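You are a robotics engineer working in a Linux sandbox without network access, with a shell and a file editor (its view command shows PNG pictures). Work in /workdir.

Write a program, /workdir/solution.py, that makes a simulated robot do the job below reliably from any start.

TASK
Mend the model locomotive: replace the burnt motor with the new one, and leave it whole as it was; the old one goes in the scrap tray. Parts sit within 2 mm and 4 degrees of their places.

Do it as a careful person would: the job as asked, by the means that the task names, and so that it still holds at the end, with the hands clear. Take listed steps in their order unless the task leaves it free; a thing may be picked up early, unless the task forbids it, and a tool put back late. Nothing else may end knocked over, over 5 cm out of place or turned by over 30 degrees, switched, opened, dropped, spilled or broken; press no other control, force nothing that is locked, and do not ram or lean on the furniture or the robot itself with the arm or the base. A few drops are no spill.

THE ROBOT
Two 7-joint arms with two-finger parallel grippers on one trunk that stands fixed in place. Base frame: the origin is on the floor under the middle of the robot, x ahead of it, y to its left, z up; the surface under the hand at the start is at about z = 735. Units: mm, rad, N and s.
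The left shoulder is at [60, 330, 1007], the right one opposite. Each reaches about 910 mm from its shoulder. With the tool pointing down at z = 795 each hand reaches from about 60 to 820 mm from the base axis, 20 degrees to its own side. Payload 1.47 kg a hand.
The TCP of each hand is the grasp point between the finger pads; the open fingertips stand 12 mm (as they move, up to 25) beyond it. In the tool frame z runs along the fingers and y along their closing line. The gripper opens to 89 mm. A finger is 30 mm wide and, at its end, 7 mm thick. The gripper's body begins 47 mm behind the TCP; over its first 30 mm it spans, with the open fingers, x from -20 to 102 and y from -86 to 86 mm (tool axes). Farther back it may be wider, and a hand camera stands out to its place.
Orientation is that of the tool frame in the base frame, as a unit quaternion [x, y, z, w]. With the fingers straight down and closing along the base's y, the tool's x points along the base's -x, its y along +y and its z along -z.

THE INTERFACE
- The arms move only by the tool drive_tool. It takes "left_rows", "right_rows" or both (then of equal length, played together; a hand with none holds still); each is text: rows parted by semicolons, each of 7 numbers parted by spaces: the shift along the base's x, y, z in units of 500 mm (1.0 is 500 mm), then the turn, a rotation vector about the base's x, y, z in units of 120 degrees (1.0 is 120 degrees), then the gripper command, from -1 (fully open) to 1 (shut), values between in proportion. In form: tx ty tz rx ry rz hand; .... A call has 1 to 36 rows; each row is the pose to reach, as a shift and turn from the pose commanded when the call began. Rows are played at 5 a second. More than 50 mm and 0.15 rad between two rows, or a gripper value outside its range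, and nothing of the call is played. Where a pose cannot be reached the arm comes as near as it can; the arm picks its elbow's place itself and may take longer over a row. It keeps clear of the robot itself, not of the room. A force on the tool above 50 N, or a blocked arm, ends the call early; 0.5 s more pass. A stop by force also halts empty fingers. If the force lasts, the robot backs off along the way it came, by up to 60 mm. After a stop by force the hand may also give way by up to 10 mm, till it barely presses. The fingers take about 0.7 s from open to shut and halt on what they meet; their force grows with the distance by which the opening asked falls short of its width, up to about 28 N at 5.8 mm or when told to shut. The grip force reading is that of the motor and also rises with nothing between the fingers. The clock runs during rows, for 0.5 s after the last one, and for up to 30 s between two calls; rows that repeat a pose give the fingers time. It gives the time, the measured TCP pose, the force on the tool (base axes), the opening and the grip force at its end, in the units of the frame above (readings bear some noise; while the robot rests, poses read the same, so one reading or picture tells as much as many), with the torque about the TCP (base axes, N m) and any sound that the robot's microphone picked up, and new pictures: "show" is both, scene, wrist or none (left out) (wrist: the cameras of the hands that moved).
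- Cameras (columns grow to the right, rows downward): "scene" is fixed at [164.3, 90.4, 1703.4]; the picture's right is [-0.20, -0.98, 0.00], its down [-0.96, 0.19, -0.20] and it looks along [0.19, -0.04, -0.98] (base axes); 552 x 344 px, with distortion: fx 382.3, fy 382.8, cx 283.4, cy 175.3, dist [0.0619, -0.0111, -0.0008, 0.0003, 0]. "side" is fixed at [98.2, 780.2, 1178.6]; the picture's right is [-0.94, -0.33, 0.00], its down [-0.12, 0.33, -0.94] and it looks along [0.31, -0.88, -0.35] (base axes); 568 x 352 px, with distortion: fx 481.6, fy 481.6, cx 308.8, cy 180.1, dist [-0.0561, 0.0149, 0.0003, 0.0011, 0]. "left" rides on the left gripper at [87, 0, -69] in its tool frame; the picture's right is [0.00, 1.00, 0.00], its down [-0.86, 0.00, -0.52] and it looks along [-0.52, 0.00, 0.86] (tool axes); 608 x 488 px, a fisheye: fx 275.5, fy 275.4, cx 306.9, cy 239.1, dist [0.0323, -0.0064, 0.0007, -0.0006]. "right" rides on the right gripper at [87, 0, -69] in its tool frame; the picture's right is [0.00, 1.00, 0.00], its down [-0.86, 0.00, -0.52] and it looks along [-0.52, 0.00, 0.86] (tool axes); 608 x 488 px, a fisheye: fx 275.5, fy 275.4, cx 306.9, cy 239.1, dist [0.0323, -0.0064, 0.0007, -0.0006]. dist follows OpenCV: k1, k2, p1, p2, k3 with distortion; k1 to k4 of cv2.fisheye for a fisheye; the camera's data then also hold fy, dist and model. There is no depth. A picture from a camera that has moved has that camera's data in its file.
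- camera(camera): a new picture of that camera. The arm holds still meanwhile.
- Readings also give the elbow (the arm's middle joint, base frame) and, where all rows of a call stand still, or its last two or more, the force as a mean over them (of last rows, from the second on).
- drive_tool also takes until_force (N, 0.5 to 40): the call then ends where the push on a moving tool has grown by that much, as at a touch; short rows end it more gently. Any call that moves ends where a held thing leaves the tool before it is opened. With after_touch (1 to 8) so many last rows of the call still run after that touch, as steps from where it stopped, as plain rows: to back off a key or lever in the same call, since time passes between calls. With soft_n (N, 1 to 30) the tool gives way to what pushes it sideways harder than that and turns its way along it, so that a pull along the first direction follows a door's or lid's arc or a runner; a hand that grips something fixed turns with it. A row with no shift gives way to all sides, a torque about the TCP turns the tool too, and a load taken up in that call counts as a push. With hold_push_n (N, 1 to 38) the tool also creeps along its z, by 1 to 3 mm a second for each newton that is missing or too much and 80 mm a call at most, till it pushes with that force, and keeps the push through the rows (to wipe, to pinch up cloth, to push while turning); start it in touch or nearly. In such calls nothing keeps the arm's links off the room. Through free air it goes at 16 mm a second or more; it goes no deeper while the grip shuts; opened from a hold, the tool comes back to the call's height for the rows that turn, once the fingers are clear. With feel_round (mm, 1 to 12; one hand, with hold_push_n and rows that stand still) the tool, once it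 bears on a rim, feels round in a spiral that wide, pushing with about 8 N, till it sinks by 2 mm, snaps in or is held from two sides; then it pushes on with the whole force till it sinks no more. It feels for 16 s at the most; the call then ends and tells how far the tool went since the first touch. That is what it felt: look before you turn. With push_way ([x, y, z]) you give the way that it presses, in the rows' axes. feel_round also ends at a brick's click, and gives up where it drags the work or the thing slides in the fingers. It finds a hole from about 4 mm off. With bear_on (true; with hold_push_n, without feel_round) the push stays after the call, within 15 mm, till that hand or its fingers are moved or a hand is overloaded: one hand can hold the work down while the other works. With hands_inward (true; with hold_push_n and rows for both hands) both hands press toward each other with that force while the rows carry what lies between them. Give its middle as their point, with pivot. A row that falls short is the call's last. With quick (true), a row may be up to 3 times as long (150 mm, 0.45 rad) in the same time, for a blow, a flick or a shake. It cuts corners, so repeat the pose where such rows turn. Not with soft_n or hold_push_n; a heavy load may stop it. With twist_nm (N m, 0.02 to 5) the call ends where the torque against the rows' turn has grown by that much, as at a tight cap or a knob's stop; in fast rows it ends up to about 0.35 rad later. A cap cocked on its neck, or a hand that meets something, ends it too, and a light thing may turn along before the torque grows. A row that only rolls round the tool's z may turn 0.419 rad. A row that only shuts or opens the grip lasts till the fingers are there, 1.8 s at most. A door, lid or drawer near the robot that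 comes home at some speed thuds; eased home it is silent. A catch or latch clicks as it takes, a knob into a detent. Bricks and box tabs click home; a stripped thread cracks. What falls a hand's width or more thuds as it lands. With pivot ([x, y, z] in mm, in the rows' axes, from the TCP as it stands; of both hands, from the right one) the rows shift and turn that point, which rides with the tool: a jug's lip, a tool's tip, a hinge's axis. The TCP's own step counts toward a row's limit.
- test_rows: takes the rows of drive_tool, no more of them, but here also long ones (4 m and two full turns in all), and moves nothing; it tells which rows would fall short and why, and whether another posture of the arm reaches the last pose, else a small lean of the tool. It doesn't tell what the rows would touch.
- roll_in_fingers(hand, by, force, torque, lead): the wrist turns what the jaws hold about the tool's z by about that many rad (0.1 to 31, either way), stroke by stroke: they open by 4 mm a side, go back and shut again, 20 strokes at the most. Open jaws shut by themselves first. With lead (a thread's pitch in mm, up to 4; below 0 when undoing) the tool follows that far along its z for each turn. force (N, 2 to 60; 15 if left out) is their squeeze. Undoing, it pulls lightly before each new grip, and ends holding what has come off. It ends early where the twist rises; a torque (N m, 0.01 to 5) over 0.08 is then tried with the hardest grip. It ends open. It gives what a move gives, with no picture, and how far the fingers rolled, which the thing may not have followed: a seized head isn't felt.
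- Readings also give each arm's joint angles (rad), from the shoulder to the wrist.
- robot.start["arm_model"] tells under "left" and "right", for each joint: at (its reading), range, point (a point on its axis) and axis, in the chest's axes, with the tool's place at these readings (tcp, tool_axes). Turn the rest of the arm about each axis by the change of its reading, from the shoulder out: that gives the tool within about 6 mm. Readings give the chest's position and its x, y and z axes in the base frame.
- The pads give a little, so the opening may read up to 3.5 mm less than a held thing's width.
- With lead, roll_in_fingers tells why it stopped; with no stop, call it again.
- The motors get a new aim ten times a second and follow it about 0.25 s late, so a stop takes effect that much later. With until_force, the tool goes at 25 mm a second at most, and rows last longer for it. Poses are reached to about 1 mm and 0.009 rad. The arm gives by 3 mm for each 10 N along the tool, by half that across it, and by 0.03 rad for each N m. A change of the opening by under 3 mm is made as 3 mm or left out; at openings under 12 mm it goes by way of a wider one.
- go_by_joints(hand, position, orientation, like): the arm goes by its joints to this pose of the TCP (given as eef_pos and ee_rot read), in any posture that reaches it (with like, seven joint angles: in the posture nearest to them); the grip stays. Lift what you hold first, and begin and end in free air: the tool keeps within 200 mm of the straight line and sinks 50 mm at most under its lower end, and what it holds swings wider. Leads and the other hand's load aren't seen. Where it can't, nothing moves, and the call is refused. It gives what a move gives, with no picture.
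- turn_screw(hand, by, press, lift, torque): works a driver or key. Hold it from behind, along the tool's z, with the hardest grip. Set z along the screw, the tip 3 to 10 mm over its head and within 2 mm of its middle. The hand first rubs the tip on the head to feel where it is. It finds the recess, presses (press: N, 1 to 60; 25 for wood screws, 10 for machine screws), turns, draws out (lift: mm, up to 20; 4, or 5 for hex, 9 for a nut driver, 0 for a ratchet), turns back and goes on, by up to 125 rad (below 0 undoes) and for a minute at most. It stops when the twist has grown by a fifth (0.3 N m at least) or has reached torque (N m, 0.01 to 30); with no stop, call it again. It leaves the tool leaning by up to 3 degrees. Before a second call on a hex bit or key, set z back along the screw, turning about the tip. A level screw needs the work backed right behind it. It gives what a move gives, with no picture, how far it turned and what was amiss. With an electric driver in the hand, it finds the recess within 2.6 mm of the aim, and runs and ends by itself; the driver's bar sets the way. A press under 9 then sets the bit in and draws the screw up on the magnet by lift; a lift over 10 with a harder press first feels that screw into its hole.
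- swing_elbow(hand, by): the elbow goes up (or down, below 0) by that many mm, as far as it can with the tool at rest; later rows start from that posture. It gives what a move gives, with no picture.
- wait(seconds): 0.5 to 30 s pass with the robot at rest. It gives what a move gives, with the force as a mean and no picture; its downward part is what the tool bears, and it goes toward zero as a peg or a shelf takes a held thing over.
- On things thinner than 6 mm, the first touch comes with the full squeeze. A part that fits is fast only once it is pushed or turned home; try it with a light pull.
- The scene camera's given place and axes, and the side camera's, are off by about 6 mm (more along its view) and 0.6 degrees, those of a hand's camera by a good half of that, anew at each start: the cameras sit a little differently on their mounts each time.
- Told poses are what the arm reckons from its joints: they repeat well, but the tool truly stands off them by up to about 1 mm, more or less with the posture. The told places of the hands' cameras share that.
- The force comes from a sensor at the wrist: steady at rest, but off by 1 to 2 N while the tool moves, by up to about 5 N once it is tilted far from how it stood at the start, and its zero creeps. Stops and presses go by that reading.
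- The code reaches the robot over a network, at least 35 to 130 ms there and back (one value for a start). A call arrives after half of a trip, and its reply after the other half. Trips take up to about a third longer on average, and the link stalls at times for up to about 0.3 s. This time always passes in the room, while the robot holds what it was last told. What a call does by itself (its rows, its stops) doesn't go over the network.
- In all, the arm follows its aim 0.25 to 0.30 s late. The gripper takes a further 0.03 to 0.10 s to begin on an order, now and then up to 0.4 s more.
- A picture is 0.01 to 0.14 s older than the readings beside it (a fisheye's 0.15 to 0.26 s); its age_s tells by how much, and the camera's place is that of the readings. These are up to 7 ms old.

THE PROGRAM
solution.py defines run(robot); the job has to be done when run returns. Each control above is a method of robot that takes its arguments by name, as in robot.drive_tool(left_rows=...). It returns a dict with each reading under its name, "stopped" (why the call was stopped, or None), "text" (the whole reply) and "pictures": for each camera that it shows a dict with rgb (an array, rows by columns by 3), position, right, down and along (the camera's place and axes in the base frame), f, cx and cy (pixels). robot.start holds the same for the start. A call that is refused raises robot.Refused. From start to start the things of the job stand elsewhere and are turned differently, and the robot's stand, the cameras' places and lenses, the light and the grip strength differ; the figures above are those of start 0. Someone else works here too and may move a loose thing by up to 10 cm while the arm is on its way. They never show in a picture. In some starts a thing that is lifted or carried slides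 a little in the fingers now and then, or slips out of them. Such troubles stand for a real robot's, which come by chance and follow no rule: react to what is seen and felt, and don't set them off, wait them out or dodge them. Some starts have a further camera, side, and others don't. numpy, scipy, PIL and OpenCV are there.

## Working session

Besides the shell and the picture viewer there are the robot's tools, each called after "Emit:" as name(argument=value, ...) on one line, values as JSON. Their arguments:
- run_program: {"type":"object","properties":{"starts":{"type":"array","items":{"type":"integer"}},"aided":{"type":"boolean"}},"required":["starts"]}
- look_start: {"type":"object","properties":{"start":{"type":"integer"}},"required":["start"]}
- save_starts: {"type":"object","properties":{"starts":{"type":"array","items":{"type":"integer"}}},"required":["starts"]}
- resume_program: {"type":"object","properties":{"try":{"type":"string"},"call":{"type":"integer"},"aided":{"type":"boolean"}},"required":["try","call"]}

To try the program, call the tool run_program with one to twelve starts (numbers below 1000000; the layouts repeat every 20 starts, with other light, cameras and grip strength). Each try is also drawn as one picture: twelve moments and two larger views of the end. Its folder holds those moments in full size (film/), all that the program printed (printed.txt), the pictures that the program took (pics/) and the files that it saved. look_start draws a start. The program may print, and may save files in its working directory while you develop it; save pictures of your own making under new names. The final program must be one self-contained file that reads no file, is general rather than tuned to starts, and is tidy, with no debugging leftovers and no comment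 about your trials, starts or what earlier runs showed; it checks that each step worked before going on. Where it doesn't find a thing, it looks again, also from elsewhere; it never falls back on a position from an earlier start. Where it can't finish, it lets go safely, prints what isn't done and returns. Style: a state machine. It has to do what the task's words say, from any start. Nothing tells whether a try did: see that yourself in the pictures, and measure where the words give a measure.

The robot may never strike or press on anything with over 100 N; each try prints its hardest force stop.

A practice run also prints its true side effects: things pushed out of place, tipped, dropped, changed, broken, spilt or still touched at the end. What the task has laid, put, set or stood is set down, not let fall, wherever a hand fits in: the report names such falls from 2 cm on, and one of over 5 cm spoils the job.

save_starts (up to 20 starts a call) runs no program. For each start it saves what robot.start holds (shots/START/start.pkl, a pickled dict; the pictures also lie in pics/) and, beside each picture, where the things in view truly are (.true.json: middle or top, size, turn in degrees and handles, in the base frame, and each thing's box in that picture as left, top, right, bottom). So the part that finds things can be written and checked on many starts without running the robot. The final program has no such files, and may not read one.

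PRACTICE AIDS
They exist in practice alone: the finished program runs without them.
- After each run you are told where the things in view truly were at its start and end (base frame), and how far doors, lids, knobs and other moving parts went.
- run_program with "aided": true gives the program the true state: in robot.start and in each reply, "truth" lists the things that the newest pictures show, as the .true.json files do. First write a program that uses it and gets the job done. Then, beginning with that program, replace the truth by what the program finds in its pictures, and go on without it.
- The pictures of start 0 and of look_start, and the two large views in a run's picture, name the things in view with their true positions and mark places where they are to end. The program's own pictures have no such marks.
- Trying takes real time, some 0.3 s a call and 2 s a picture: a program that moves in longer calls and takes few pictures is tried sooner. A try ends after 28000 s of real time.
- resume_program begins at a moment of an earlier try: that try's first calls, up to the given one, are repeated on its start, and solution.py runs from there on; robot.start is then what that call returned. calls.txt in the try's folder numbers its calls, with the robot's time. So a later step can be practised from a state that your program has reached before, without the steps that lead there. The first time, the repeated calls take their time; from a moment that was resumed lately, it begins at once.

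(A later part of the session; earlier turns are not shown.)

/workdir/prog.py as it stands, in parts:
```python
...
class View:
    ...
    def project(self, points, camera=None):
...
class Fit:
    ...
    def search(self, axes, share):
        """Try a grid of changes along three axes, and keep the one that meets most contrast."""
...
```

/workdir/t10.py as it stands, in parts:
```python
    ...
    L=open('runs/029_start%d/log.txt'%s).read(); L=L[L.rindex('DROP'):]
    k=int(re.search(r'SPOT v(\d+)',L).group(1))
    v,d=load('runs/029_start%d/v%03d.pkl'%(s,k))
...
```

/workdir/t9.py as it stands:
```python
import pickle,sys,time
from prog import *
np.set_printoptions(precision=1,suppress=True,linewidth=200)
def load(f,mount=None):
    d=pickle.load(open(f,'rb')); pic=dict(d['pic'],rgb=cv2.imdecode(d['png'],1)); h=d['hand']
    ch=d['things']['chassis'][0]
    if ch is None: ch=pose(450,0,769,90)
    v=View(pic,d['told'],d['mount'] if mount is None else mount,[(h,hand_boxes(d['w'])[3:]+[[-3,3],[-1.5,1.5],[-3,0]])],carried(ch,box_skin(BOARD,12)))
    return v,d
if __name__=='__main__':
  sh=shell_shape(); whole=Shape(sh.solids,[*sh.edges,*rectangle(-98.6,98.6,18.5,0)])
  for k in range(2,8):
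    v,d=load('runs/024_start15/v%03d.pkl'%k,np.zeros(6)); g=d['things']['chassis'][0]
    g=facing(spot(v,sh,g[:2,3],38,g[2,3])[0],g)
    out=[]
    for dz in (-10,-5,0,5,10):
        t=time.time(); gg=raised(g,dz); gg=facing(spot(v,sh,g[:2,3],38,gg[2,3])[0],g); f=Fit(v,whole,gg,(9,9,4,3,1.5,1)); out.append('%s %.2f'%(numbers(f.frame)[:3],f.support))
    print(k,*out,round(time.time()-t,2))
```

```bash
cd /workdir && sed -n 300,600p src/d_job.py
```

```text
    def place_chassis(self, frame):
        self.chassis.frame = frame
        for part in self.parts:
            if part.place == HOME:
                part.frame = self.seat_of(part)

    def seat_of(self, part):
        return raised(self.chassis.frame, part.seat)

    def others(self, *but):
        things = [self.chassis, self.tray, *self.parts]
        return [thing for thing in things if thing not in but and thing.frame is not None and thing.place != HELD]

    def bodies(self, *but):
        bodies = [(thing.frame, thing.shape.boxes) for thing in self.others(*but)]
        if self.part and self.part.place == HELD and self.part not in but:
            bodies.append((self.right.frame @ self.in_hand, self.part.shape.boxes))
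        return bodies

    def terrain(self, margin, *but):
        return Terrain(self.chassis.frame, [carried(t.frame, t.shape.skin) for t in self.others(*but)], margin)

    # ------------------------------------------------------------------------------------ looking

    def board_points(self):
        around = pose(*WORKSPACE, TABLE_HEIGHT - BOARD_LEVEL, 90) if self.chassis.frame is None else self.chassis.frame
        return carried(around, box_skin(BOARD, 12))

    def look(self, goal=None, opening=None):
        """The right hand's view once it has come to rest, where it stands or as near goal as is safe."""
        hand = self.right
        if goal is not None:
            self.travel(goal, opening)
        hand.play([hand.frame] * 4, show='wrist')
        fingers = hand_boxes(hand.width)[3:] + [[-3, 3], [-1.5, 1.5], [-3, 0]]
        return View(self.readings['pictures']['right'], hand.frame @ self.bracket, self.mount,
                    [(hand.frame, fingers)], self.board_points())

    def overviews(self, around):
        """Views of the whole board, one after the other."""
        for x, y in ((-50, 20), (70, 70), (-150, 90)):
            goal = around @ pose(x, y, 230)
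            if self.chassis.frame is None:
                self.right.move(goal)
            yield self.look(None if self.chassis.frame is None else goal)
        picture = self.robot.camera(camera='scene')['pictures']['scene']
        yield View(picture, camera_frame(picture), np.zeros(6), [], self.board_points())

    def check_seat(self, part):
        """Measure the chassis and the part on it; tells whether the part sits in its socket."""
        for ahead, height in ((12, 0), (35, 25)):
            above = self.chassis.frame @ pose(ahead, 0, max(part.seat + part.shape.height, 25) + 33 + height)
            view = self.look(above, OPEN)
            fit = Fit(view, part.shape, self.seat_of(part), (5, 3, 1.5, 2, 1, 1), self.bodies(part))
            if part is not self.shell:
                self.measure_chassis(view)
            elif part.place == HOME and fit.support > 0.45:
                self.place_chassis(levelled(raised(fit.frame, self.chassis.frame[2, 3] - fit.frame[2, 3])))
            off = numbers(inv(self.seat_of(part)) @ fit.frame)
            if part is self.burnt or (fit.support > 0.35 and (abs(off[:3]) < (3, 2, 3.5)).all()):
                part.frame = self.seat_of(part) @ pose(z=0 if part.place == HOME else off[2])
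                return True
        return False

    def measure_chassis(self, view):
        fit = Fit(view, self.chassis.shape, self.chassis.frame, (5, 3, 0.4, 1.5, 0.3, 0.3), self.bodies(self.chassis))
        if fit.support > 0.5:
            self.place_chassis(levelled(raised(fit.frame, self.chassis.frame[2, 3] - fit.frame[2, 3])))

    def check_hold(self):
        """See that the part is still in the fingers, and take note if it has slid in them."""
        view = self.look()
        fit = Fit(view, self.part.shape, self.right.frame @ self.in_hand, (8, 1, 8, 0.7, 10, 0.7))
        if fit.support > 0.5 and (norm(fit.change[:3]) > 2.5 or abs(fit.change[4]) > 2.5):
            self.in_hand = self.in_hand @ pose(*(fit.change * (1, 0, 1, 0, 1, 0)))

    def floor_under(self, thing, position):
        if thing is not self.tray and self.tray.frame is not None:
            if (abs(carried(inv(self.tray.frame), position)[:2]) < self.tray.shape.hull[:2, 1]).all():
                return self.board_height + TRAY_FLOOR
        return self.board_height

    def find(self, thing):
        """Measure a loose thing from close by. If it is not where it was, search the board for it."""
        def places():
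            yield thing.frame
            for view in self.overviews(self.chassis.frame):
                frame, score = spot(view, thing.shape, self.chassis.frame[:2, 3], 340, self.board_height)
                if score > 0.2:
                    yield facing(frame, thing.frame)

        for thing.frame in places():
            for _ in range(3):
                guess = thing.frame
                view = self.look(*self.viewpoint(thing))
                frame, score = spot(view, thing.shape, guess[:2, 3], 38, self.floor_under(thing, guess[:3, 3]))
                fit = Fit(view, thing.shape, facing(frame, guess), (7, 7, 0.7, 8, 0.7, 0.7), self.bodies(thing))
                if score < 0.2 or fit.support < (0.2 if thing is self.burnt else 0.4):
                    break
                thing.frame = levelled(raised(fit.frame, frame[2, 3] - fit.frame[2, 3]))
                moved = numbers(inv(guess) @ thing.frame)
                if norm(moved[:2]) < 15 and abs(moved[3]) < 15:
                    if thing is self.burnt:
                        thing.place = SCRAPPED if frame[2, 3] > self.board_height + 1 else LOOSE
                    return
        raise Trouble('the %s is not to be found' % thing.name)

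    def viewpoint(self, thing):
        holding = self.part.place == HELD
        if thing is self.tray:
            above = pose(*thing.frame[:3, 3], numbers(self.chassis.frame)[3]) @ pose(45, 0, 75)
        else:
            above = levelled(self.grip_for(thing)[0]) @ pose(10, 0, max(thing.shape.height + 33, 60) - thing.grip)
        return above, None if holding else OPEN

    # ----------------------------------------------------------------------------------- planning

    def grip_for(self, part):
        """The hand frame and opening that take the part by its middle with most room for the fingers."""
        if part.place != LOOSE:
            return part.frame @ pose(z=part.grip), part.width + 12
        terrain, options = self.terrain(2, part), []
        for turn, (spare, higher) in itertools.product((0, 180), ((14, 0), (8, 0), (8, 3))):
            goal = part.frame @ pose(0, 0, part.grip + higher, turn)
            yaw = self.right.unwound(goal)[3]
            if abs(self.right.posture(goal)[6]) < 2.75:
                overlap = terrain.overlap(carried(goal, hand_skin(part.width + spare)))
                cost = 10 * max(overlap + 1, 0) + abs(yaw + 270) / 100 + (14 - spare + higher)
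                options.append((cost, goal, part.width + spare, turn))
        _, goal, opening, turn = min(options, key=lambda option: option[0])
        if part.two_way:
            part.frame = part.frame @ pose(yaw=turn)
        return goal, opening

    def free_place(self, part):
        """The nearest frame on the bare board that leaves room for the fingers around everything."""
        cover = np.vstack([box_skin(part.shape.hull, 8), carried(inv(self.in_hand), hand_skin(part.width + 14)[::3]),
                           carried(pose(z=part.grip), hand_skin(part.width + 14)[::3])])
        bodies = [carried(t.frame, t.shape.skin) for t in self.others()]
        bodies.append(carried(self.chassis.frame, box_skin(box(90, 265, -30, 30, BOARD_LEVEL, 0), 3)))
        if self.new.place == LOOSE and part is not self.new:
            bodies.append(carried(self.new.frame, box_skin(box(-20, 20, -28, 28, 0, 20), 3)))
        room = BOARD[:2] - part.shape.hull[:2] + (25, -25)
        places = list(itertools.product(np.arange(*room[0], 8), np.arange(*room[1], 5)))
        places.sort(key=lambda at: np.hypot(*at) + (50 if at[1] > 0 and part is self.shell else 0))
        for margin in (22, 14, 8):
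            terrain = Terrain(self.chassis.frame, bodies, margin)
            for x, y in places:
                frame = self.chassis.frame @ pose(x, y, BOARD_LEVEL)
                if terrain.overlap(carried(frame, cover)) < -1:
                    return frame
        raise Trouble('there is no room for the %s' % part.name)

    def place_in_tray(self):
        frames = [self.tray.frame @ pose(0, 0, TRAY_FLOOR, turn) for turn in (0, 180)]
        return min(frames, key=lambda frame: abs(self.right.unwound(frame @ inv(self.in_hand))[3] + 235))

    # ------------------------------------------------------------------------------------- moving

    def travel(self, goal, opening=None):
        """Go up, across and down to goal, or to above it, as low as hand and load keep clear of all."""
        hand, terrain = self.right, self.terrain(5)
        widths = {round(hand.width), round(hand.width if opening is None else opening)}
        body = np.vstack([hand_skin(width) for width in widths])
        loaded = self.part and self.part.place == HELD
        if loaded:
            body = np.vstack([body, carried(self.in_hand, self.part.shape.skin)])

        def lowest(frame, over_board):
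            points = carried(frame, body)
            return frame[2, 3] + max(terrain.overlap(points) + 6, self.board_height + over_board - points[:, 2].min())

        # A loose thing may have been moved, so a longer way passes over the tallest of them everywhere.
        headroom = self.shell.shape.height + 5 if norm((goal - hand.frame)[:2, 3]) > 25 else 10
        end = max(goal[2, 3], lowest(goal, 10))
        cruise = max(end, *[lowest(frame, headroom) for frame in [hand.frame, *hand.way(goal, 6)]])
        if hand.frame[2, 3] < cruise - 2:
            hand.move(raised(hand.frame, cruise - hand.frame[2, 3]), step=15)
        hand.move(raised(goal, cruise - goal[2, 3]), opening, step=15 if loaded else 30)
        if cruise > end + 2:
            hand.move(raised(goal, max(end, min(cruise, lowest(goal, 60))) - goal[2, 3]), step=20)
            if hand.move(raised(goal, end - goal[2, 3]), step=5, until_force=4):
                raise Trouble('something is in the way')

    def sink(self, aim, depth):
        """Lower the held part toward aim; tells whether it came to rest less than depth above it."""
        hand, idle, stalls = self.right, self.right.force, 0
        for _ in range(30):
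            push, miss = hand.force - idle, (aim - hand.frame)[:3, 3]
            if push[2] > 1.5 and -miss[2] < depth:
                hand.shift(z=0.25 * push[2])
                return True
            stalls += push[2] > 5
            if stalls > 3:
                break
            sideways = 0.25 * push[:2] if norm(push) > 1 else 0.5 * miss[:2]
            hand.shift(*sideways.clip(-0.8, 0.8), -0.8 if push[2] <= 5 else 0)
        return False

    def let_go(self):
        part, hand = self.part, self.right
        part.frame, part.place = levelled(hand.frame @ self.in_hand), LOOSE
        hand.set_fingers(hand.width + 11)
        hand.move(raised(hand.frame, part.shape.height + 8), step=12)

    def gap_over(self, part):
        """How far the shut fingertips stand above the part's top as it is when home."""
        return self.right.frame[2, 3] - finger_reach(0) - self.seat_of(part)[2, 3] - part.top

    def feel_top(self, part, margin):
        """Touch the part's top with the shut fingertips; tells how far it stands above home."""
        hand, above = self.right, self.seat_of(part) @ pose(z=part.top + finger_reach(0) + margin)
        if hand.opening:
            hand.move(raised(above, 8), 0, step=12, rest=4)
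        hand.move(above, rest=2)
        idle = hand.force[2]
        if not hand.touch(2 * margin + 3, 2.5, 1):
            raise Trouble('the top of the %s is not felt' % part.name)
        for _ in range(4):
            if hand.force[2] - idle < 2:
                hand.shift(z=-0.6)
        return self.gap_over(part)

    def push_home(self, part, least):
        """Push on until the part snaps in or, if it is of the silent kind, bears that force at home."""
        hand = self.right
        idle = hand.force - (0, 0, 2.5)
        for _ in range(40):
            hand.step_straight(idle, -1.0)
            push = hand.force[2] - idle[2]
            if hand.heard('snap', 'click') or push > 41 or (part.two_way and push > least and self.gap_over(part) < 0.4):
                break
        hand.step_straight(idle, -0.7)
        hand.bear(idle, 1)

    def brace_frame(self, x, z):
        """The left hand's frame, leaning along the chassis, with its fingers' lowest corners at x, z."""
        return self.chassis.frame @ pose(x, 0, z, 0, BRACE_LEAN) @ pose(-15, 0, finger_reach(30))

    def brace(self):
        """Set the left fingers on the deck, one on either side of what stands on it."""
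        hand, (x, opening) = self.left, self.part.brace
        hand.move(self.brace_frame(130, 25), opening + BRACE_SPARE, rest=1)
        self.left_idle = hand.force
        if hand.move(self.brace_frame(x, 5), step=10, rest=1, until_force=5):
            raise Trouble('the left hand met something on the chassis')
        hand.set_fingers(opening)
        for _ in range(2):
            hand.step_straight(self.left_idle, 0)
        if not hand.touch(10):
            raise Trouble('the left hand does not feel the deck')

    def park_left(self):
        """Take the left hand off the chassis, to where the right one has room everywhere."""
        hand = self.left
        if self.left_idle is not None:
            hand.bear(self.left_idle, 0)
            hand.move(raised(hand.frame, 6), self.part.brace[1] + BRACE_SPARE, step=3)
            hand.move(self.brace_frame(130, 30), step=20)
            self.left_idle = None
        hand.move(self.brace_frame(320, 150), 45)

    def free_hands(self):
        """Let go of whatever the right hand grips, and take both hands off the work."""
        hand = self.right
        if hand.opening == 0 and hand.width > 3:
            hand.set_fingers(min(OPEN, hand.width + 11))
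        if self.chassis.frame is not None:
            self.park_left()
        hand.move(raised(hand.frame, 35), step=12)


def facing(frame, like):
    """The frame, or the same turned end for end, whichever points more as like does."""
    return frame if frame[:3, 0] @ like[:3, 0] >= 0 else frame @ pose(yaw=180)


def run(robot):
    Job(robot).run()
```

```bash
cd /workdir && grep -h -E "SAMPLE" runs/030_start*/log.txt | cut -c1-260 | head -40; grep -E "TROUBLE|held thing" runs/030_start*/log.txt | cut -c1-260
```

```text
SAMPLE shell 10 16 {'name': 'locomotive shell', 'centre': [399.0, 44.0, 770.0], 'size': [165.0, 37.0, 43.0], 'yaw': -87.0, 'tilt': 90, 'foot_top_z': [741.0, 799.0]} call 87
SAMPLE decoder 18 24 {'name': 'decoder board', 'centre': [447.0, -6.0, 794.0], 'size': [132.0, 20.0, 18.0], 'yaw': -99.0, 'tilt': 8, 'foot_top_z': [777.0, 812.0]} call 138
SAMPLE weight 26 32 {'name': 'bridge weight', 'centre': [399.0, -53.0, 769.0], 'size': [82.0, 21.0, 23.0], 'yaw': -99.0, 'tilt': 161, 'foot_top_z': [744.0, 793.0]} call 175
SAMPLE burnt motor 34 40 {'name': 'burnt motor', 'centre': [554.0, -63.0, 752.0], 'size': [54.0, 16.0, 20.0], 'yaw': -109.0, 'tilt': 90, 'foot_top_z': [744.0, 760.0]} call 239
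SAMPLE shell 10 16 {'name': 'locomotive shell', 'centre': [296.0, -41.0, 762.0], 'size': [165.0, 37.0, 43.0], 'yaw': -73.0, 'tilt': 89, 'foot_top_z': [744.0, 781.0]} call 93
SAMPLE decoder 18 24 {'name': 'decoder board', 'centre': [356.0, -8.0, 754.0], 'size': [132.0, 20.0, 18.0], 'yaw': -75.0, 'tilt': 94, 'foot_top_z': [743.0, 765.0]} call 149
SAMPLE weight 26 32 {'name': 'bridge weight', 'centre': [347.0, -34.0, 758.0], 'size': [82.0, 21.0, 23.0], 'yaw': -102.0, 'tilt': 5, 'foot_top_z': [744.0, 772.0]} call 185
SAMPLE burnt motor 34 40 {'name': 'burnt motor', 'centre': [407.0, -93.0, 798.0], 'size': [54.0, 16.0, 20.0], 'yaw': -86.0, 'tilt': 0, 'foot_top_z': [788.0, 808.0]} call 241
SAMPLE shell 10 16 {'name': 'locomotive shell', 'centre': [373.0, 111.0, 765.0], 'size': [165.0, 37.0, 43.0], 'yaw': -90.0, 'tilt': 180, 'foot_top_z': [744.0, 787.0]} call 94
SAMPLE decoder 18 24 {'name': 'decoder board', 'centre': [518.0, 165.0, 754.0], 'size': [132.0, 20.0, 18.0], 'yaw': -90.0, 'tilt': 94, 'foot_top_z': [743.0, 765.0]} call 150
SAMPLE weight 26 31 {'name': 'bridge weight', 'centre': [392.0, 112.0, 755.0], 'size': [82.0, 21.0, 23.0], 'yaw': -107.0, 'tilt': 180, 'foot_top_z': [744.0, 767.0]} call 181
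SAMPLE shell 10 16 {'name': 'locomotive shell', 'centre': [388.0, 0.0, 762.0], 'size': [165.0, 37.0, 43.0], 'yaw': -90.0, 'tilt': 89, 'foot_top_z': [744.0, 781.0]} call 99
SAMPLE decoder 18 24 {'name': 'decoder board', 'centre': [562.0, 6.0, 752.0], 'size': [132.0, 20.0, 18.0], 'yaw': -104.0, 'tilt': 61, 'foot_top_z': [739.0, 765.0]} call 154
SAMPLE weight 26 31 {'name': 'bridge weight', 'centre': [586.0, 2.0, 754.0], 'size': [82.0, 21.0, 23.0], 'yaw': -75.0, 'tilt': 90, 'foot_top_z': [744.0, 765.0]} call 186
SAMPLE shell 10 16 {'name': 'locomotive shell', 'centre': [401.0, 69.0, 763.0], 'size': [165.0, 37.0, 43.0], 'yaw': -96.0, 'tilt': 89, 'foot_top_z': [742.0, 783.0]} call 95
SAMPLE decoder 18 23 {'name': 'decoder board', 'centre': [462.0, -29.0, 770.0], 'size': [132.0, 20.0, 18.0], 'yaw': -41.0, 'tilt': 24, 'foot_top_z': [740.0, 801.0]} call 141
SAMPLE shell 10 16 {'name': 'locomotive shell', 'centre': [406.0, -18.0, 764.0], 'size': [165.0, 37.0, 43.0], 'yaw': -90.0, 'tilt': 96, 'foot_top_z': [744.0, 784.0]} call 87
SAMPLE decoder 18 24 {'name': 'decoder board', 'centre': [535.0, -33.0, 752.0], 'size': [132.0, 20.0, 18.0], 'yaw': -84.0, 'tilt': 61, 'foot_top_z': [739.0, 765.0]} call 138
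SAMPLE weight 26 32 {'name': 'bridge weight', 'centre': [419.0, -111.0, 771.0], 'size': [82.0, 21.0, 23.0], 'yaw': -109.0, 'tilt': 23, 'foot_top_z': [744.0, 797.0]} call 173
SAMPLE burnt motor 34 39 {'name': 'burnt motor', 'centre': [513.0, -47.0, 752.0], 'size': [54.0, 16.0, 20.0], 'yaw': -72.0, 'tilt': 90, 'foot_top_z': [744.0, 760.0]} call 232
SAMPLE new motor 41 47 {'name': 'new motor', 'centre': [415.0, -42.0, 752.0], 'size': [54.0, 16.0, 20.0], 'yaw': 88.0, 'tilt': 90, 'foot_top_z': [744.0, 760.0]} call 268
runs/030_start40/log.txt:    54 r n3 [ 451.2   17.9  817.3 -270.1   -0.1   -0.4] e [ 3.2 -1.2  8.9  0.1 -0.1 -0.2] F [ 0.5 -0.9  0.3] T [0.04, -0.1, 0.0] w 36.1 L3.5 stopped in row 3 (left hand): the held thing left the tool; the commanded pose is now the meas
runs/030_start40/log.txt:TROUBLE locate the new motor is not to be found
runs/030_start43/log.txt:    249 r n10 [ 328.7  -54.5  826.8 -261.8   -0.5   -0.2] e [-27.1  44.3   0.6  12.6  -0.1  -0.1] F [-0.1 -0.4 -0.3] T [0.02, -0.02, -0.01] w 0.0 L0.6 stopped in row 7 (right hand): the held thing left the tool; the commanded pose is n
runs/030_start47/log.txt:    61 l n3 [449.6 174.2 792.   89.9  62.2  -0.1] e [ 4.   3.1 -1.5  0.1 -0.4 -0.2] F [0.1 0.8 1.4] T [0.19, -0.02, -0.02] w 39.6 L1.4 stopped in row 1 (left hand): the held thing left the tool; the commanded pose is now the measured o
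runs/030_start47/log.txt:TROUBLE locate the right hand cannot reach its pose
runs/030_start50/log.txt:    49 l n3 [501.1  73.5 792.8  89.7  62.9  -0.2] e [-1.  -2.2  1.6  0.   0.1 -0.1] F [ 0.  -0.2  1.3] T [0.03, 0.02, 0.08] w 33.2 L1.3 stopped in row 3 (left hand): the held thing left the tool; the commanded pose is now the measured 
runs/030_start50/log.txt:    66 r n3 [ 499.4   16.6  824.  -269.8   -0.1    0.2] e [ 1.2  1.   0.9  0.3 -0.2  0.2] F [ 0.   0.1 -0.3] T [-0.01, 0.02, -0.02] w 36.0 L0.2 stopped in row 2 (left hand): the held thing left the tool; the commanded pose is now the m
runs/030_start50/log.txt:    212 r n2 [ 499.4   14.9  827.1 -271.1    0.2    0.1] e [-0.1 -0.   0.2 -0.2 -0.   0. ] F [0.5 0.3 0. ] T [-0.04, 0.06, -0.02] w 0.0 L0.3 stopped in row 2 (right hand): the held thing left the tool; the commanded pose is now the mea
runs/030_start50/log.txt:    225 r n18 [ 448.8  -91.1  827.3 -295.5    0.1    0.2] e [-158.4   73.9    0.2  -31.4    0.3    0.1] F [-0.1  0.1  0.2] T [0.0, -0.02, -0.02] w 0.0 L0.3 stopped in row 7 (right hand): the held thing left the tool; the commanded pose
runs/030_start57/log.txt:    54 l n3 [451.6  23.7 793.5  89.3  63.   -0.5] e [ 2.8 -1.  -1.2  0.2 -0.3 -0.4] F [-0.6  0.4  2.7] T [0.13, -0.02, 0.04] w 30.4 L2.7 stopped in row 3 (left hand): the held thing left the tool; the commanded pose is now the measured
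```

```bash
cd /workdir && grep -E "held thing" runs/0{17,18,19,20,21,22,23,24,25,26,27,28,29}_start*/log.txt | grep -v "left hand): the held" | grep -v hook | cut -c1-280; cat chk.py mv.py tr.py exp.sh st.py res.py dr.sh
```

```text
runs/018_start5/log.txt:    90 r n6 [ 466.1 -111.7  827.2 -268.7   -0.3   -0.2] e [ 0.1  0.3  0.3  0.1  0.1 -0.2] F [-0.1 -0.3  0.1] T [0.03, -0.02, 0.02] w 0.0 L-1.9 stopped in row 6 (right hand): the held thing left the tool; the commanded pose is now the measured one
runs/018_start5/log.txt:TROUBLE carry the right hand was stopped: stopped in row 6 (right hand): the held thing left the tool; the commanded pose is now the measured one
runs/028_start2/log.txt:    230 r n4 [ 461.5 -142.9  828.  -268.7   -0.4    0.1] e [ 0.1 -1.   0.5  0.   0.   0. ] F [-0.3 -0.6 -0.5] T [0.09, -0.03, -0.01] w 0.0 L-0.3 stopped in row 4 (right hand): the held thing left the tool; the commanded pose is now the measured one
runs/028_start2/log.txt:TROUBLE carry the right hand was stopped: stopped in row 4 (right hand): the held thing left the tool; the commanded pose is now the measured one
runs/028_start8/log.txt:    162 r n10 [ 286.4  119.1  825.5 -270.6    0.2   -0.1] e [-4.4 -2.4  0.   0.3  0.2 -0.1] F [-0.6 -0.1  0. ] T [0.03, -0.09, 0.01] w 0.0 L0.1 stopped in row 10 (right hand): the held thing left the tool; the commanded pose is now the measured one
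runs/028_start8/log.txt:TROUBLE carry the right hand was stopped: stopped in row 10 (right hand): the held thing left the tool; the commanded pose is now the measured one
import sys,re,glob,os
# chk.py NNN : last TRUTH per thing in the log + troubles
for d in sorted(glob.glob('runs/%s_start*'%sys.argv[1]),key=lambda x:int(x.split('start')[1])):
    L=open(d+'/log.txt').read().splitlines()
    tr=[(i,l[8:90]) for i,l in enumerate(L) if l.startswith('TROUBLE')]
    slides=[]
    for l in L:
        m=re.search(r'FIT v\d+ h(\d+) .*chg \[(.*)\] sup ([\d.]+) slack 8 8',l)
        if m:
            c=[float(v) for v in m.group(2).split()]
            if abs(c[0]+0.3)>1.5 or abs(c[2]-0.8)>1.5 or abs(c[4])>1.5 or float(m.group(3))<0.4: slides.append('h%s x%.1f z%.1f p%.1f s%s'%(m.group(1),c[0],c[2],c[4],m.group(3)))
    tilts=sorted(set(re.findall(r'(\w+)\[[^\]]*\] y[-\d.]+ t([1-9]\d*)',' '.join(l for l in L if 'TRUTH' in l))))
    far=sum(1 for l in L if 'SPOT' in l and 'r340' in l)
    print(d[5:],sum(l.startswith('    ') for l in L),'calls, wide spots',far,'|',open(d+'/printed.txt').read().strip().splitlines()[-1][:60],'| slides',slides,'| tilts',['%s%s'%t for t in tilts][:8])
    for t in tr[:5]: print('     ',*t)
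import sys,re,glob
# mv.py NNN : things that jumped while not being handled; wide searches
for d in sorted(glob.glob('runs/%s_start*'%sys.argv[1]),key=lambda x:int(x.split('start')[1])):
    last={};st='';out=[];handled=set();n=0
    for i,l in enumerate(open(d+'/log.txt')):
        if l.startswith('STATE'):
            w=l.split(); st=w[1]+' '+w[2]
            if w[1] in('grip','carry','set_down','lay_in'): handled.add({'weight':'bridge'}.get(w[2],w[2]))
        if 'r340' in l and not st.startswith('survey'): out.append('WIDE@%d %s'%(i,st))
        if 'TRUTH' in l:
            for k,x,y,z,yaw in re.findall(r'(\w+)\[(-?\d+), (-?\d+), (-?\d+)\] y([-\d.]+)',l):
                p=(int(x),int(y))
                if k in last and k not in handled and max(abs(p[0]-last[k][0]),abs(p[1]-last[k][1]))>4: out.append('%s %s->%s @%d %s'%(k,last[k],p,i,st))
                last[k]=p
                if st.split()[0] in('locate','press','inspect'): handled.discard(k)
    if out: print(d[5:],*out,sep=' | ')
import sys,re
# tr.py run thing... : truth of things whenever it changes, with the state
st='';last=None
for i,l in enumerate(open('runs/%s/log.txt'%sys.argv[1])):
    if l.startswith('STATE'): st=' '.join(l.split()[1:3])
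    if 'TRUTH' in l:
        cur=[m.group(0).replace(', ',',').replace('.0','') for k in sys.argv[2:] for m in [re.search(k+r'\[[^\]]*\] y[-\d.]+ t\d+',l)] if m]
        if cur and cur!=last: print(' ',i,st,*cur); last=cur
#!/bin/sh
# exp.sh file.py : solution.py = prog + dbg + experiment (which redefines run)
cd /workdir; ./mk.sh; cat res.py $1 >> solution.py
import pickle,sys
from prog import *
d=pickle.load(open(sys.argv[1],'rb'))
print('MOUNT =',[round(float(v),3) for v in d['mount']])
print('THINGS =',{k:(None if f is None else [round(float(v),2) for v in numbers(f)],p) for k,(f,p) in d['things'].items()})


def resumed(robot, mount, things, bracket=None):
    """A Job in the state saved in a view pickle."""
    job = Job.__new__(Job)
    start = dict(robot.start)
    class R:
        pass
    pics = start.get('pictures') or {}
    if 'right' not in pics:
        robot.start.update(robot.drive_tool(right_rows='0 0 0 0 0 0 %f' % (1 - 2 * min(89, start['right_gripper_width']) / 89), show='wrist'))
    job.__init__(robot)
    job.mount = np.array(mount)
    for t in [job.chassis, job.tray, *job.parts]:
        f, pl = things[t.name]
        t.frame, t.place = (None if f is None else pose(*f)), pl
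    job.left.opening = 0
    return job
#!/bin/sh
# dr.sh "{'*':1}" seed : solution.py with the drop hook
cd /workdir; ./mk.sh; echo "DROP_P = $1; SEED = '$2'" >> solution.py; cat src/drop.py >> solution.pygrep: runs/026_start*/log.txt: No such file or directory
```

```bash
cd /workdir && python3 tr.py 028_start2 new | head; python3 tr.py 028_start8 burnt | head -5; echo; python3 tr.py 030_start43 new burnt| tail -4; tail -5 runs/030_start43/log.txt | cut -c1-200; echo; python3 tr.py 030_start50 new burnt | tail -5; ls runs/030_start50 | head -70 | tr '\n' ' '; cat runs/030_start50/printed.txt; python3 tr.py 018_start5 new burnt | tail -4
```

```text
  5 find_locomotive None new[469,-49,754] y96 t0
  310 lay_in new new[400,14,787] y90 t1
  328 press new new[399,14,778] y91 t0
  359 locate weight new[399,14,775] y91 t0
  97 set_down shell burnt[400,-85,775] y-91 t0
  183 set_down weight burnt[400,-86,775] y-91 t0
  238 locate burnt burnt[285,73,756] y0 t90
  276 locate burnt burnt[285,72,756] y0 t90
  293 locate burnt burnt[285,74,756] y-1 t90

  193 pull_off decoder new[240,-97,754] y122 t0 burnt[400,-35,775] y-90 t0
  199 locate weight new[240,-97,754] y122 t0
  214 grip weight new[240,-97,754] y122 t0 burnt[400,-35,775] y-90 t0
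  284 pull_off burnt new[240,-97,754] y122 t0 burnt[407,-93,798] y-86 t0
    247 r n3 [ 240.5  -97.6  775.4 -237.5   -0.3    0.3] e [-0.1  0.1 -0.1 -0.   0.   0. ] F [-0.2 -0.2  0.2] T [-0.02, -0.01, 0.01] w 15.9 L0.4 
    248 r n4 [ 240.3  -96.7  827.  -237.5    0.1    0.1] e [ 0.9 -0.3  0.6 -0.   0.4 -0.2] F [-0.2 -0.1 -0.8] T [-0.01, -0.04, 0.01] w 15.9 L0.5 
    249 r n10 [ 328.7  -54.5  826.8 -261.8   -0.5   -0.2] e [-27.1  44.3   0.6  12.6  -0.1  -0.1] F [-0.1 -0.4 -0.3] T [0.02, -0.02, -0.01] w 0.0 L0.6 stopped in row 7 (right hand): the held thing lef
    250 l n1 [396.2 301.2 943.   90.3  62.1  -0.1] e [ 0.8  0.2  0.3 -0.1  0.1  0.1] F [ 0.3 -1.7  0.5] T [0.18, 0.02, -0.04] w 44.7 L0.5 
    251 r n3 [ 328.4  -54.7  862.  -261.6   -0.5   -0.3] e [-0.5  0.2  0.2 -0.   0.   0. ] F [-0.3  0.1 -0.1] T [-0.06, -0.04, 0.02] w 0.0 L0.4 

  187 pull_off decoder new[418,-178,754] y-132 t0
  193 pull_off decoder new[418,-178,754] y-132 t0 burnt[500,14,775] y-90 t0
  204 locate weight new[418,-178,754] y-132 t0
  219 grip weight new[418,-178,754] y-132 t0 burnt[499,14,775] y-90 t0
  284 locate new new[418,-178,754] y-132 t0
calls.txt film film.png log.txt pics printed.txt solution.py v001.pkl v002.pkl v003.pkl v004.pkl v005.pkl v006.pkl v007.pkl v008.pkl v009.pkl v010.pkl v011.pkl v012.pkl v013.pkl v014.pkl v015.pkl v016.pkl v017.pkl v018.pkl v019.pkl v020.pkl v021.pkl v022.pkl v023.pkl v024.pkl v025.pkl v026.pkl v027.pkl v028.pkl v029.pkl v030.pkl v031.pkl v032.pkl v033.pkl burnt motor the right hand was stopped: stopped in row 2 (right hand): the held thing left the tool; the commanded pose is now the measured one
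new motor the right hand was stopped: stopped in row 7 (right hand): the held thing left the tool; the commanded pose is now the measured one
  317 lay_in weight new[400,14,775] y-89 t0 burnt[286,180,758] y-90 t0
  338 press weight new[400,15,775] y-89 t0 burnt[286,180,758] y-90 t0
  438 locate shell new[401,14,775] y-89 t0 burnt[286,180,758] y-90 t0
  475 press shell new[400,14,775] y-89 t0 burnt[286,180,758] y-90 t0
```

```bash
cd /workdir && for s in 47 53; do grep -n -B7 -A1 -E "TROUBLE|^$" runs/030_start$s/log.txt | cut -c1-220 | tail -12; tail -4 runs/030_start$s/log.txt | cut -c1-200; cat runs/030_start$s/printed.txt; done; sed -n 1,30p ik.py
```

```text
240-    179 r n2 [ 377.6  112.9  839.2 -196.8   -0.1   -0.1] e [ 0.7  0.2  0.2  0.2 -0.1 -0.1] F [ 0.5  0.2 -0.2] T [-0.03, 0.09, 0.02] w 88.8 L1.9 
241-    180 r n4 [ 378.   112.5  839.3 -196.8   -0.    -0.1] e [-0.5  0.3  0.1  0.   0.1 -0. ] F [0.6 0.4 0. ] T [-0.06, 0.09, 0.02] w 88.8 L1.8  show
242-  TRUTH new[395, -47, 754] y45.0 t0 bridge[392, 112, 755] y-107.0 t180 decoder[518, 165, 754] y-90.0 t94 shell[324, 98, 765] y-54.0 t180 burnt[450, 114, 775] y-91.0 t0 chassis[450, 114, 770] y-91.0 t0 tray[335, 280, 
243-    181 r n2 [ 377.7  111.9  889.3 -196.9   -0.    -0.1] e [ 0.1  0.7  0.  -0.1  0.  -0. ] F [ 0.6  0.3 -0.4] T [-0.04, 0.09, 0.01] w 88.8 L2.1 
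244-SAMPLE weight 26 31 {'name': 'bridge weight', 'centre': [392.0, 112.0, 755.0], 'size': [82.0, 21.0, 23.0], 'yaw': -107.0, 'tilt': 180, 'foot_top_z': [744.0, 767.0]} call 181
245-STATE locate burnt motor t=313.6 J 3.0 -0.9 -1.7 1.8 -0.9 1.3 1.8 | -0.5 0.4 -0.3 1.9 0.8 1.8 -2.6 mount 
246-    182 r n10 [ 416.7  119.   857.6 -235.1   -0.1   -0.1] e [-8.1 33.4 31.  35.9 -0.1 -0.1] F [0.7 0.2 0.1] T [-0.03, 0.1, 0.01] w 88.8 L1.8 
247:TROUBLE locate the right hand cannot reach its pose
248-    183 l n1 [456.1 449.  943.6  89.4  61.7   0.1] e [-0.3 -0.2 -0.4  0.2 -0.3 -0.2] F [-0.3 -0.1  1.6] T [0.26, -0.06, 0.03] w 44.4 L1.6 
    182 r n10 [ 416.7  119.   857.6 -235.1   -0.1   -0.1] e [-8.1 33.4 31.  35.9 -0.1 -0.1] F [0.7 0.2 0.1] T [-0.03, 0.1, 0.01] w 88.8 L1.8 
TROUBLE locate the right hand cannot reach its pose
    183 l n1 [456.1 449.  943.6  89.4  61.7   0.1] e [-0.3 -0.2 -0.4  0.2 -0.3 -0.2] F [-0.3 -0.1  1.6] T [0.26, -0.06, 0.03] w 44.4 L1.6 
    184 r n3 [ 418.1  118.4  892.7 -234.9   -0.1   -0.1] e [-1.7 -0.7  0.6  0.1 -0.  -0. ] F [0.8 0.  0. ] T [-0.01, 0.12, 0.01] w 88.8 L1.7 
burnt motor the right hand cannot reach its pose
  TRUTH new[297, -74, 754] y-34.0 t0 bridge[391, 3, 758] y-109.0 t162 decoder[457, -49, 767] y-63.0 t16 shell[379, 64, 762] y-112.0 t89 burnt[451, 65, 775] y-90.0 t0 chassis[451, 65, 770] y-90.0 t0 tr
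    155 r n5 [ 388.1  114.5  999.5 -269.4   -0.2   -0. ] e [-19.7  -8.    0.2   0.5  -0.2  -0. ] F [-0.9 -0.3  0.3] T [0.02, -0.13, -0.01] w 88.8 L0.4 
    156 l n1 [454.7 399.2 944.1  89.2  62.   -0.1] e [ 0.1 -0.7 -0.1 -0.2 -0.   0.2] F [ 0.3 -0.1  0.4] T [0.08, 0.02, -0.05] w 44.5 L0.4 
    157 r n3 [ 389.9  113.3 1006.8 -269.9   -0.2   -0. ] e [ -0.7  -1.3 -27.6  -0.6  -0.1   0.1] F [-0.4  0.   0.2] T [-0.01, -0.06, 0.0] w 88.8 L0.7 
weight the right hand cannot reach its pose
Traceback (most recent call last):
  File "solution.py", line 1245, in run
    for _ in range(3): next(g)
                       ~~~~^^^
  File "solution.py", line 926, in overviews
    yield self.look(None if self.chassis.frame is None else goal)
          ~~~~~~~~~^^^^^^^^^^^^^^^^^^^^^^^^^^^^^^^^^^^^^^^^^^^^^^
  File "solution.py", line 1186, in _dlook
    v = _look(self, *a); v.id = _J['v'] = _J.get('v', 0) + 1
  File "solution.py", line 914, in look
    self.travel(goal, opening)
    ~~~~~~~~~~~^^^^^^^^^^^^^^^
  File "solution.py", line 1060, in travel
    hand.move(raised(goal, cruise - goal[2, 3]), opening, step=15 if loaded else 30)
    ~~~~~~~~~^^^^^^^^^^^^^^^^^^^^^^^^^^^^^^^^^^^^^^^^^^^^^^^^^^^^^^^^^^^^^^^^^^^^^^^
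  File "solution.py", line 524, in move
    raise OutOfReach('the %s hand cannot reach its pose' % self.side)
<run_path>.OutOfReach: the right hand cannot reach its pose

During handling of the above exception, another exception occurred:

Traceback (most recent call last):
  File "solution.py", line 1258, in run
    print(part.name, e); job.free_hands()
                         ~~~~~~~~~~~~~~^^
  File "solution.py", line 1151, in free_hands
    hand.move(raised(hand.frame, 35), step=12)
    ~~~~~~~~~^^^^^^^^^^^^^^^^^^^^^^^^^^^^^^^^^
  File "solution.py", line 524, in move
    raise OutOfReach('the %s hand cannot reach its pose' % self.side)
<run_path>.OutOfReach: the right hand cannot reach its pose
import pickle
from prog import *
np.set_printoptions(precision=2,suppress=True,linewidth=200)
S=pickle.load(open('shots/2/start.pkl','rb'))
def fk(side,q,S=S):
    m=S['arm_model'][side]; T=np.eye(4); pts=[]
    for a,p,ax,v in zip(m['at'],m['point'],m['axis'],q):
        pts.append(carried(T,p))
        R=np.eye(4); R[:3,:3]=Rotation.from_rotvec(np.array(ax)*(v-a)).as_matrix(); T=T@pose(*p)@R@inv(pose(*p))
    tool=pose(*m['tcp']); tool[:3,:3]=np.array(m['tool_axes']).T
    ch=pose(*S['chest position'])
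    return ch@T@tool@TOOL_TO_HAND, carried(ch,pts)
def ik(side,goal,q0,w=0.3):
    m=S['arm_model'][side]; r=np.array(m['range'])
    def res(q):
        f=fk(side,q)[0]; return np.r_[f[:3,3]-goal[:3,3],Rotation.from_matrix(f[:3,:3]@goal[:3,:3].T).as_rotvec()*200,w*(q-q0)]
    s=least_squares(res,np.clip(q0,r[:,0]+.06,r[:,1]-.06),bounds=(r[:,0]+.05,r[:,1]-.05)); return s.x,norm(s.fun[:6])
if __name__=='__main__':
    q0=np.array(S['arm_model']['left']['at']); print(numbers(fk('left',q0)[0]),S['left_eef_pos'],q0); print(fk('left',q0)[1])
    for cx,cy in ((400,15),(400,-85),(500,115)):
        C=pose(cx,cy,769,90)
        print('old',*ik('left',C@pose(90,0,0,-90,0,-48)@pose(z=24.5),q0))
        for nm,g,j7 in (('upper',C@pose(45,0,13,0,62)@pose(z=24.5),1.5),('lower',C@pose(45,0,13,180,-55)@pose(z=24.5),-1.4)):
            q=q0.copy(); q[6]=j7; q,e=ik('left',g,q); print(nm,q,round(e,2),'elbow',fk('left',q)[1][3])
```

```bash
cd /workdir && python3 - <<'E'
import glob,numpy as np,pickle
for d in sorted(glob.glob('runs/028_start*'))+sorted(glob.glob('runs/030_start*')):
    J=np.array([[float(v) for v in l.split(' J ')[1].split('|')[0].split()] for l in open(d+'/log.txt') if l.startswith('STATE')][1:])
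    print(d[5:],' '.join('%.1f..%.1f'%(a,b) for a,b in zip(J.min(0),J.max(0))))
S=pickle.load(open('shots/2/start.pkl','rb'))
print(S['arm_model']['right']['range']); print(S['arm_model']['right']['point']); print(S['arm_model']['right']['axis'])
E
```

```text
028_start1 0.3..0.9 -0.2..0.5 -0.1..0.3 2.0..2.8 -0.2..-0.0 0.4..1.2 0.3..2.8
028_start10 0.4..1.1 0.0..0.7 -0.3..0.2 1.6..2.6 -0.1..0.2 0.5..1.2 -0.4..2.7
028_start11 0.2..0.8 -0.2..0.4 0.0..0.4 2.0..2.9 -0.2..0.2 0.4..1.2 -0.3..2.9
028_start12 0.3..1.0 0.0..0.5 -0.3..0.1 1.8..2.6 0.0..0.1 0.5..1.2 0.3..2.5
028_start13 0.5..1.2 -0.1..0.7 -0.2..0.2 1.5..2.7 0.0..0.1 0.4..1.2 1.4..2.7
028_start16 0.2..0.6 -0.2..0.4 -0.2..0.2 2.0..2.8 -0.0..0.1 0.4..1.2 1.7..2.6
028_start17 0.4..1.0 -0.1..0.5 -0.2..0.2 1.9..2.8 -0.1..0.1 0.4..1.2 0.2..2.6
028_start18 0.5..1.2 0.0..0.7 -0.2..0.6 1.6..2.7 -0.5..0.1 0.5..1.2 -0.1..2.9
028_start19 0.6..1.2 -0.0..0.7 -0.3..0.1 1.5..2.7 -0.0..0.2 0.5..1.2 0.3..2.7
028_start2 0.4..0.9 -0.4..0.4 -0.1..0.3 2.0..3.0 -0.1..0.1 0.4..1.2 2.0..2.6
028_start6 0.6..1.1 -0.1..0.8 -0.2..0.0 1.3..2.7 0.0..0.1 0.5..1.2 1.3..2.6
028_start8 0.2..0.7 -0.3..0.3 0.0..0.4 2.0..2.8 -0.2..0.2 0.5..1.2 1.2..2.8
030_start40 0.6..3.0 -0.7..0.7 -2.2..0.0 1.8..2.3 -0.8..0.8 0.7..1.2 0.7..2.7
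030_start43 0.5..2.4 -0.8..1.0 -1.7..0.2 2.0..2.8 -0.8..1.1 0.6..1.3 0.0..2.5
030_start47 0.5..3.0 -0.9..0.8 -1.7..0.2 1.2..2.0 -0.9..0.7 0.9..1.3 0.6..2.4
030_start50 0.6..3.0 -1.0..0.8 -2.1..0.1 1.5..2.5 -1.2..0.8 0.8..1.4 0.4..2.8
030_start53 0.6..3.1 -0.8..0.6 -2.0..0.1 1.8..2.1 -0.9..0.4 0.8..1.2 0.3..2.9
030_start57 0.6..2.9 -1.2..0.4 -2.1..0.1 1.8..2.6 -1.3..0.4 0.7..1.4 0.7..2.7
[[-3.05433, 3.05433], [-2.02458, 2.05949], [-3.05433, 3.05433], [-0.05236, 3.15905], [-3.05433, 3.05433], [-1.65806, 3.10669], [-3.05433, 3.05433]]
[[60.0, -330.0, 0.0], [60.0, -330.0, 0.0], [36.7, -473.4, 254.4], [80.8, -450.5, 271.4], [363.7, -242.8, 258.7], [363.7, -242.8, 258.7], [420.9, -192.8, 161.7]]
[[0.0, 0.0, 1.0], [-0.9871, 0.1604, 0.0], [-0.0795, -0.4895, 0.8684], [-0.5372, 0.7548, 0.3763], [0.7306, 0.6394, -0.2395], [-0.6586, 0.7525, -0.0004], [0.0005, -0.0001, -1.0]]
```

```bash
cd /workdir
cat > t11.py <<'E'
import sys
from t9 import *
def crop(f,name,half=45,size=240):
    v,d=load(f); t=[t for t in d['truth'] if name in t['name'] and 'centre' in t]
    c=np.array(t[0]['centre'],float); p=v.project(c[None])[0]; r=half*275/norm(c-v.camera[:3,3])
    M=np.array([[size/2/r,0,size/2-p[0]*size/2/r],[0,size/2/r,size/2-p[1]*size/2/r]])
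    return cv2.warpAffine(v.lens['rgb'][:,:,::-1].copy(),M,(size,size),flags=cv2.INTER_CUBIC)
if __name__=='__main__':
    rows=[[crop('runs/030_start57/v%03d.pkl'%k,'new') for k in (40,44,45,46,47)],
          [crop('runs/030_start40/v%03d.pkl'%k,'burnt') for k in (34,37,38,39,40)],
          [crop('runs/030_start43/v%03d.pkl'%k,'burnt') for k in (34,37,38,39,40)]]
    cv2.imwrite('m.png',np.vstack([np.hstack(r) for r in rows]))
E
python3 t11.py
```

```text
(no output)
```

View /workdir/m.png

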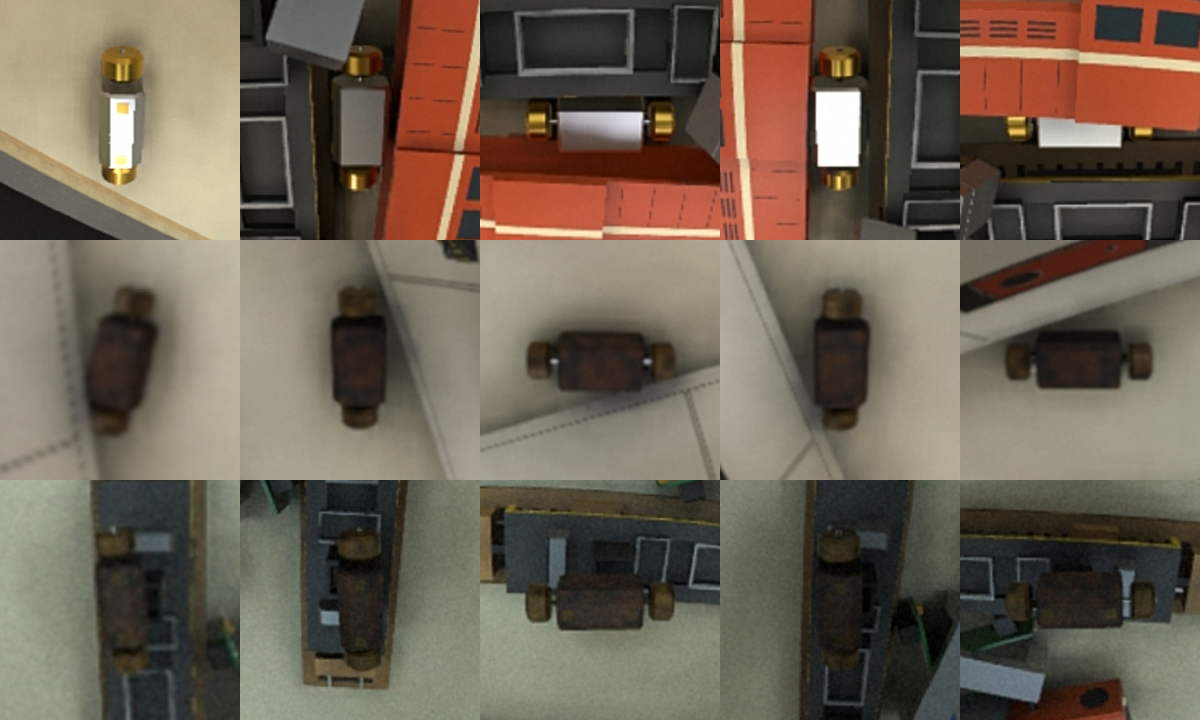

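```bash
cd /workdir && cat > t12.py <<'E'
from t11 import *
import re,glob
ims=[crop('runs/030_start57/v%03d.pkl'%k,'new',34,400) for k in (44,45,46)]
fs=[]
for s in (1,10,11):
    L=open('runs/028_start%d/log.txt'%s).read(); L=L[L.index('STATE locate new'):]
    k=int(re.search(r'SPOT v(\d+)',L).group(1)); fs.append(crop('runs/028_start%d/v%03d.pkl'%(s,k),'new',34,400))
cv2.imwrite('m.png',np.vstack([np.hstack(ims),np.hstack(fs)]))
E
python3 t12.py
```

```text
(no output)
```

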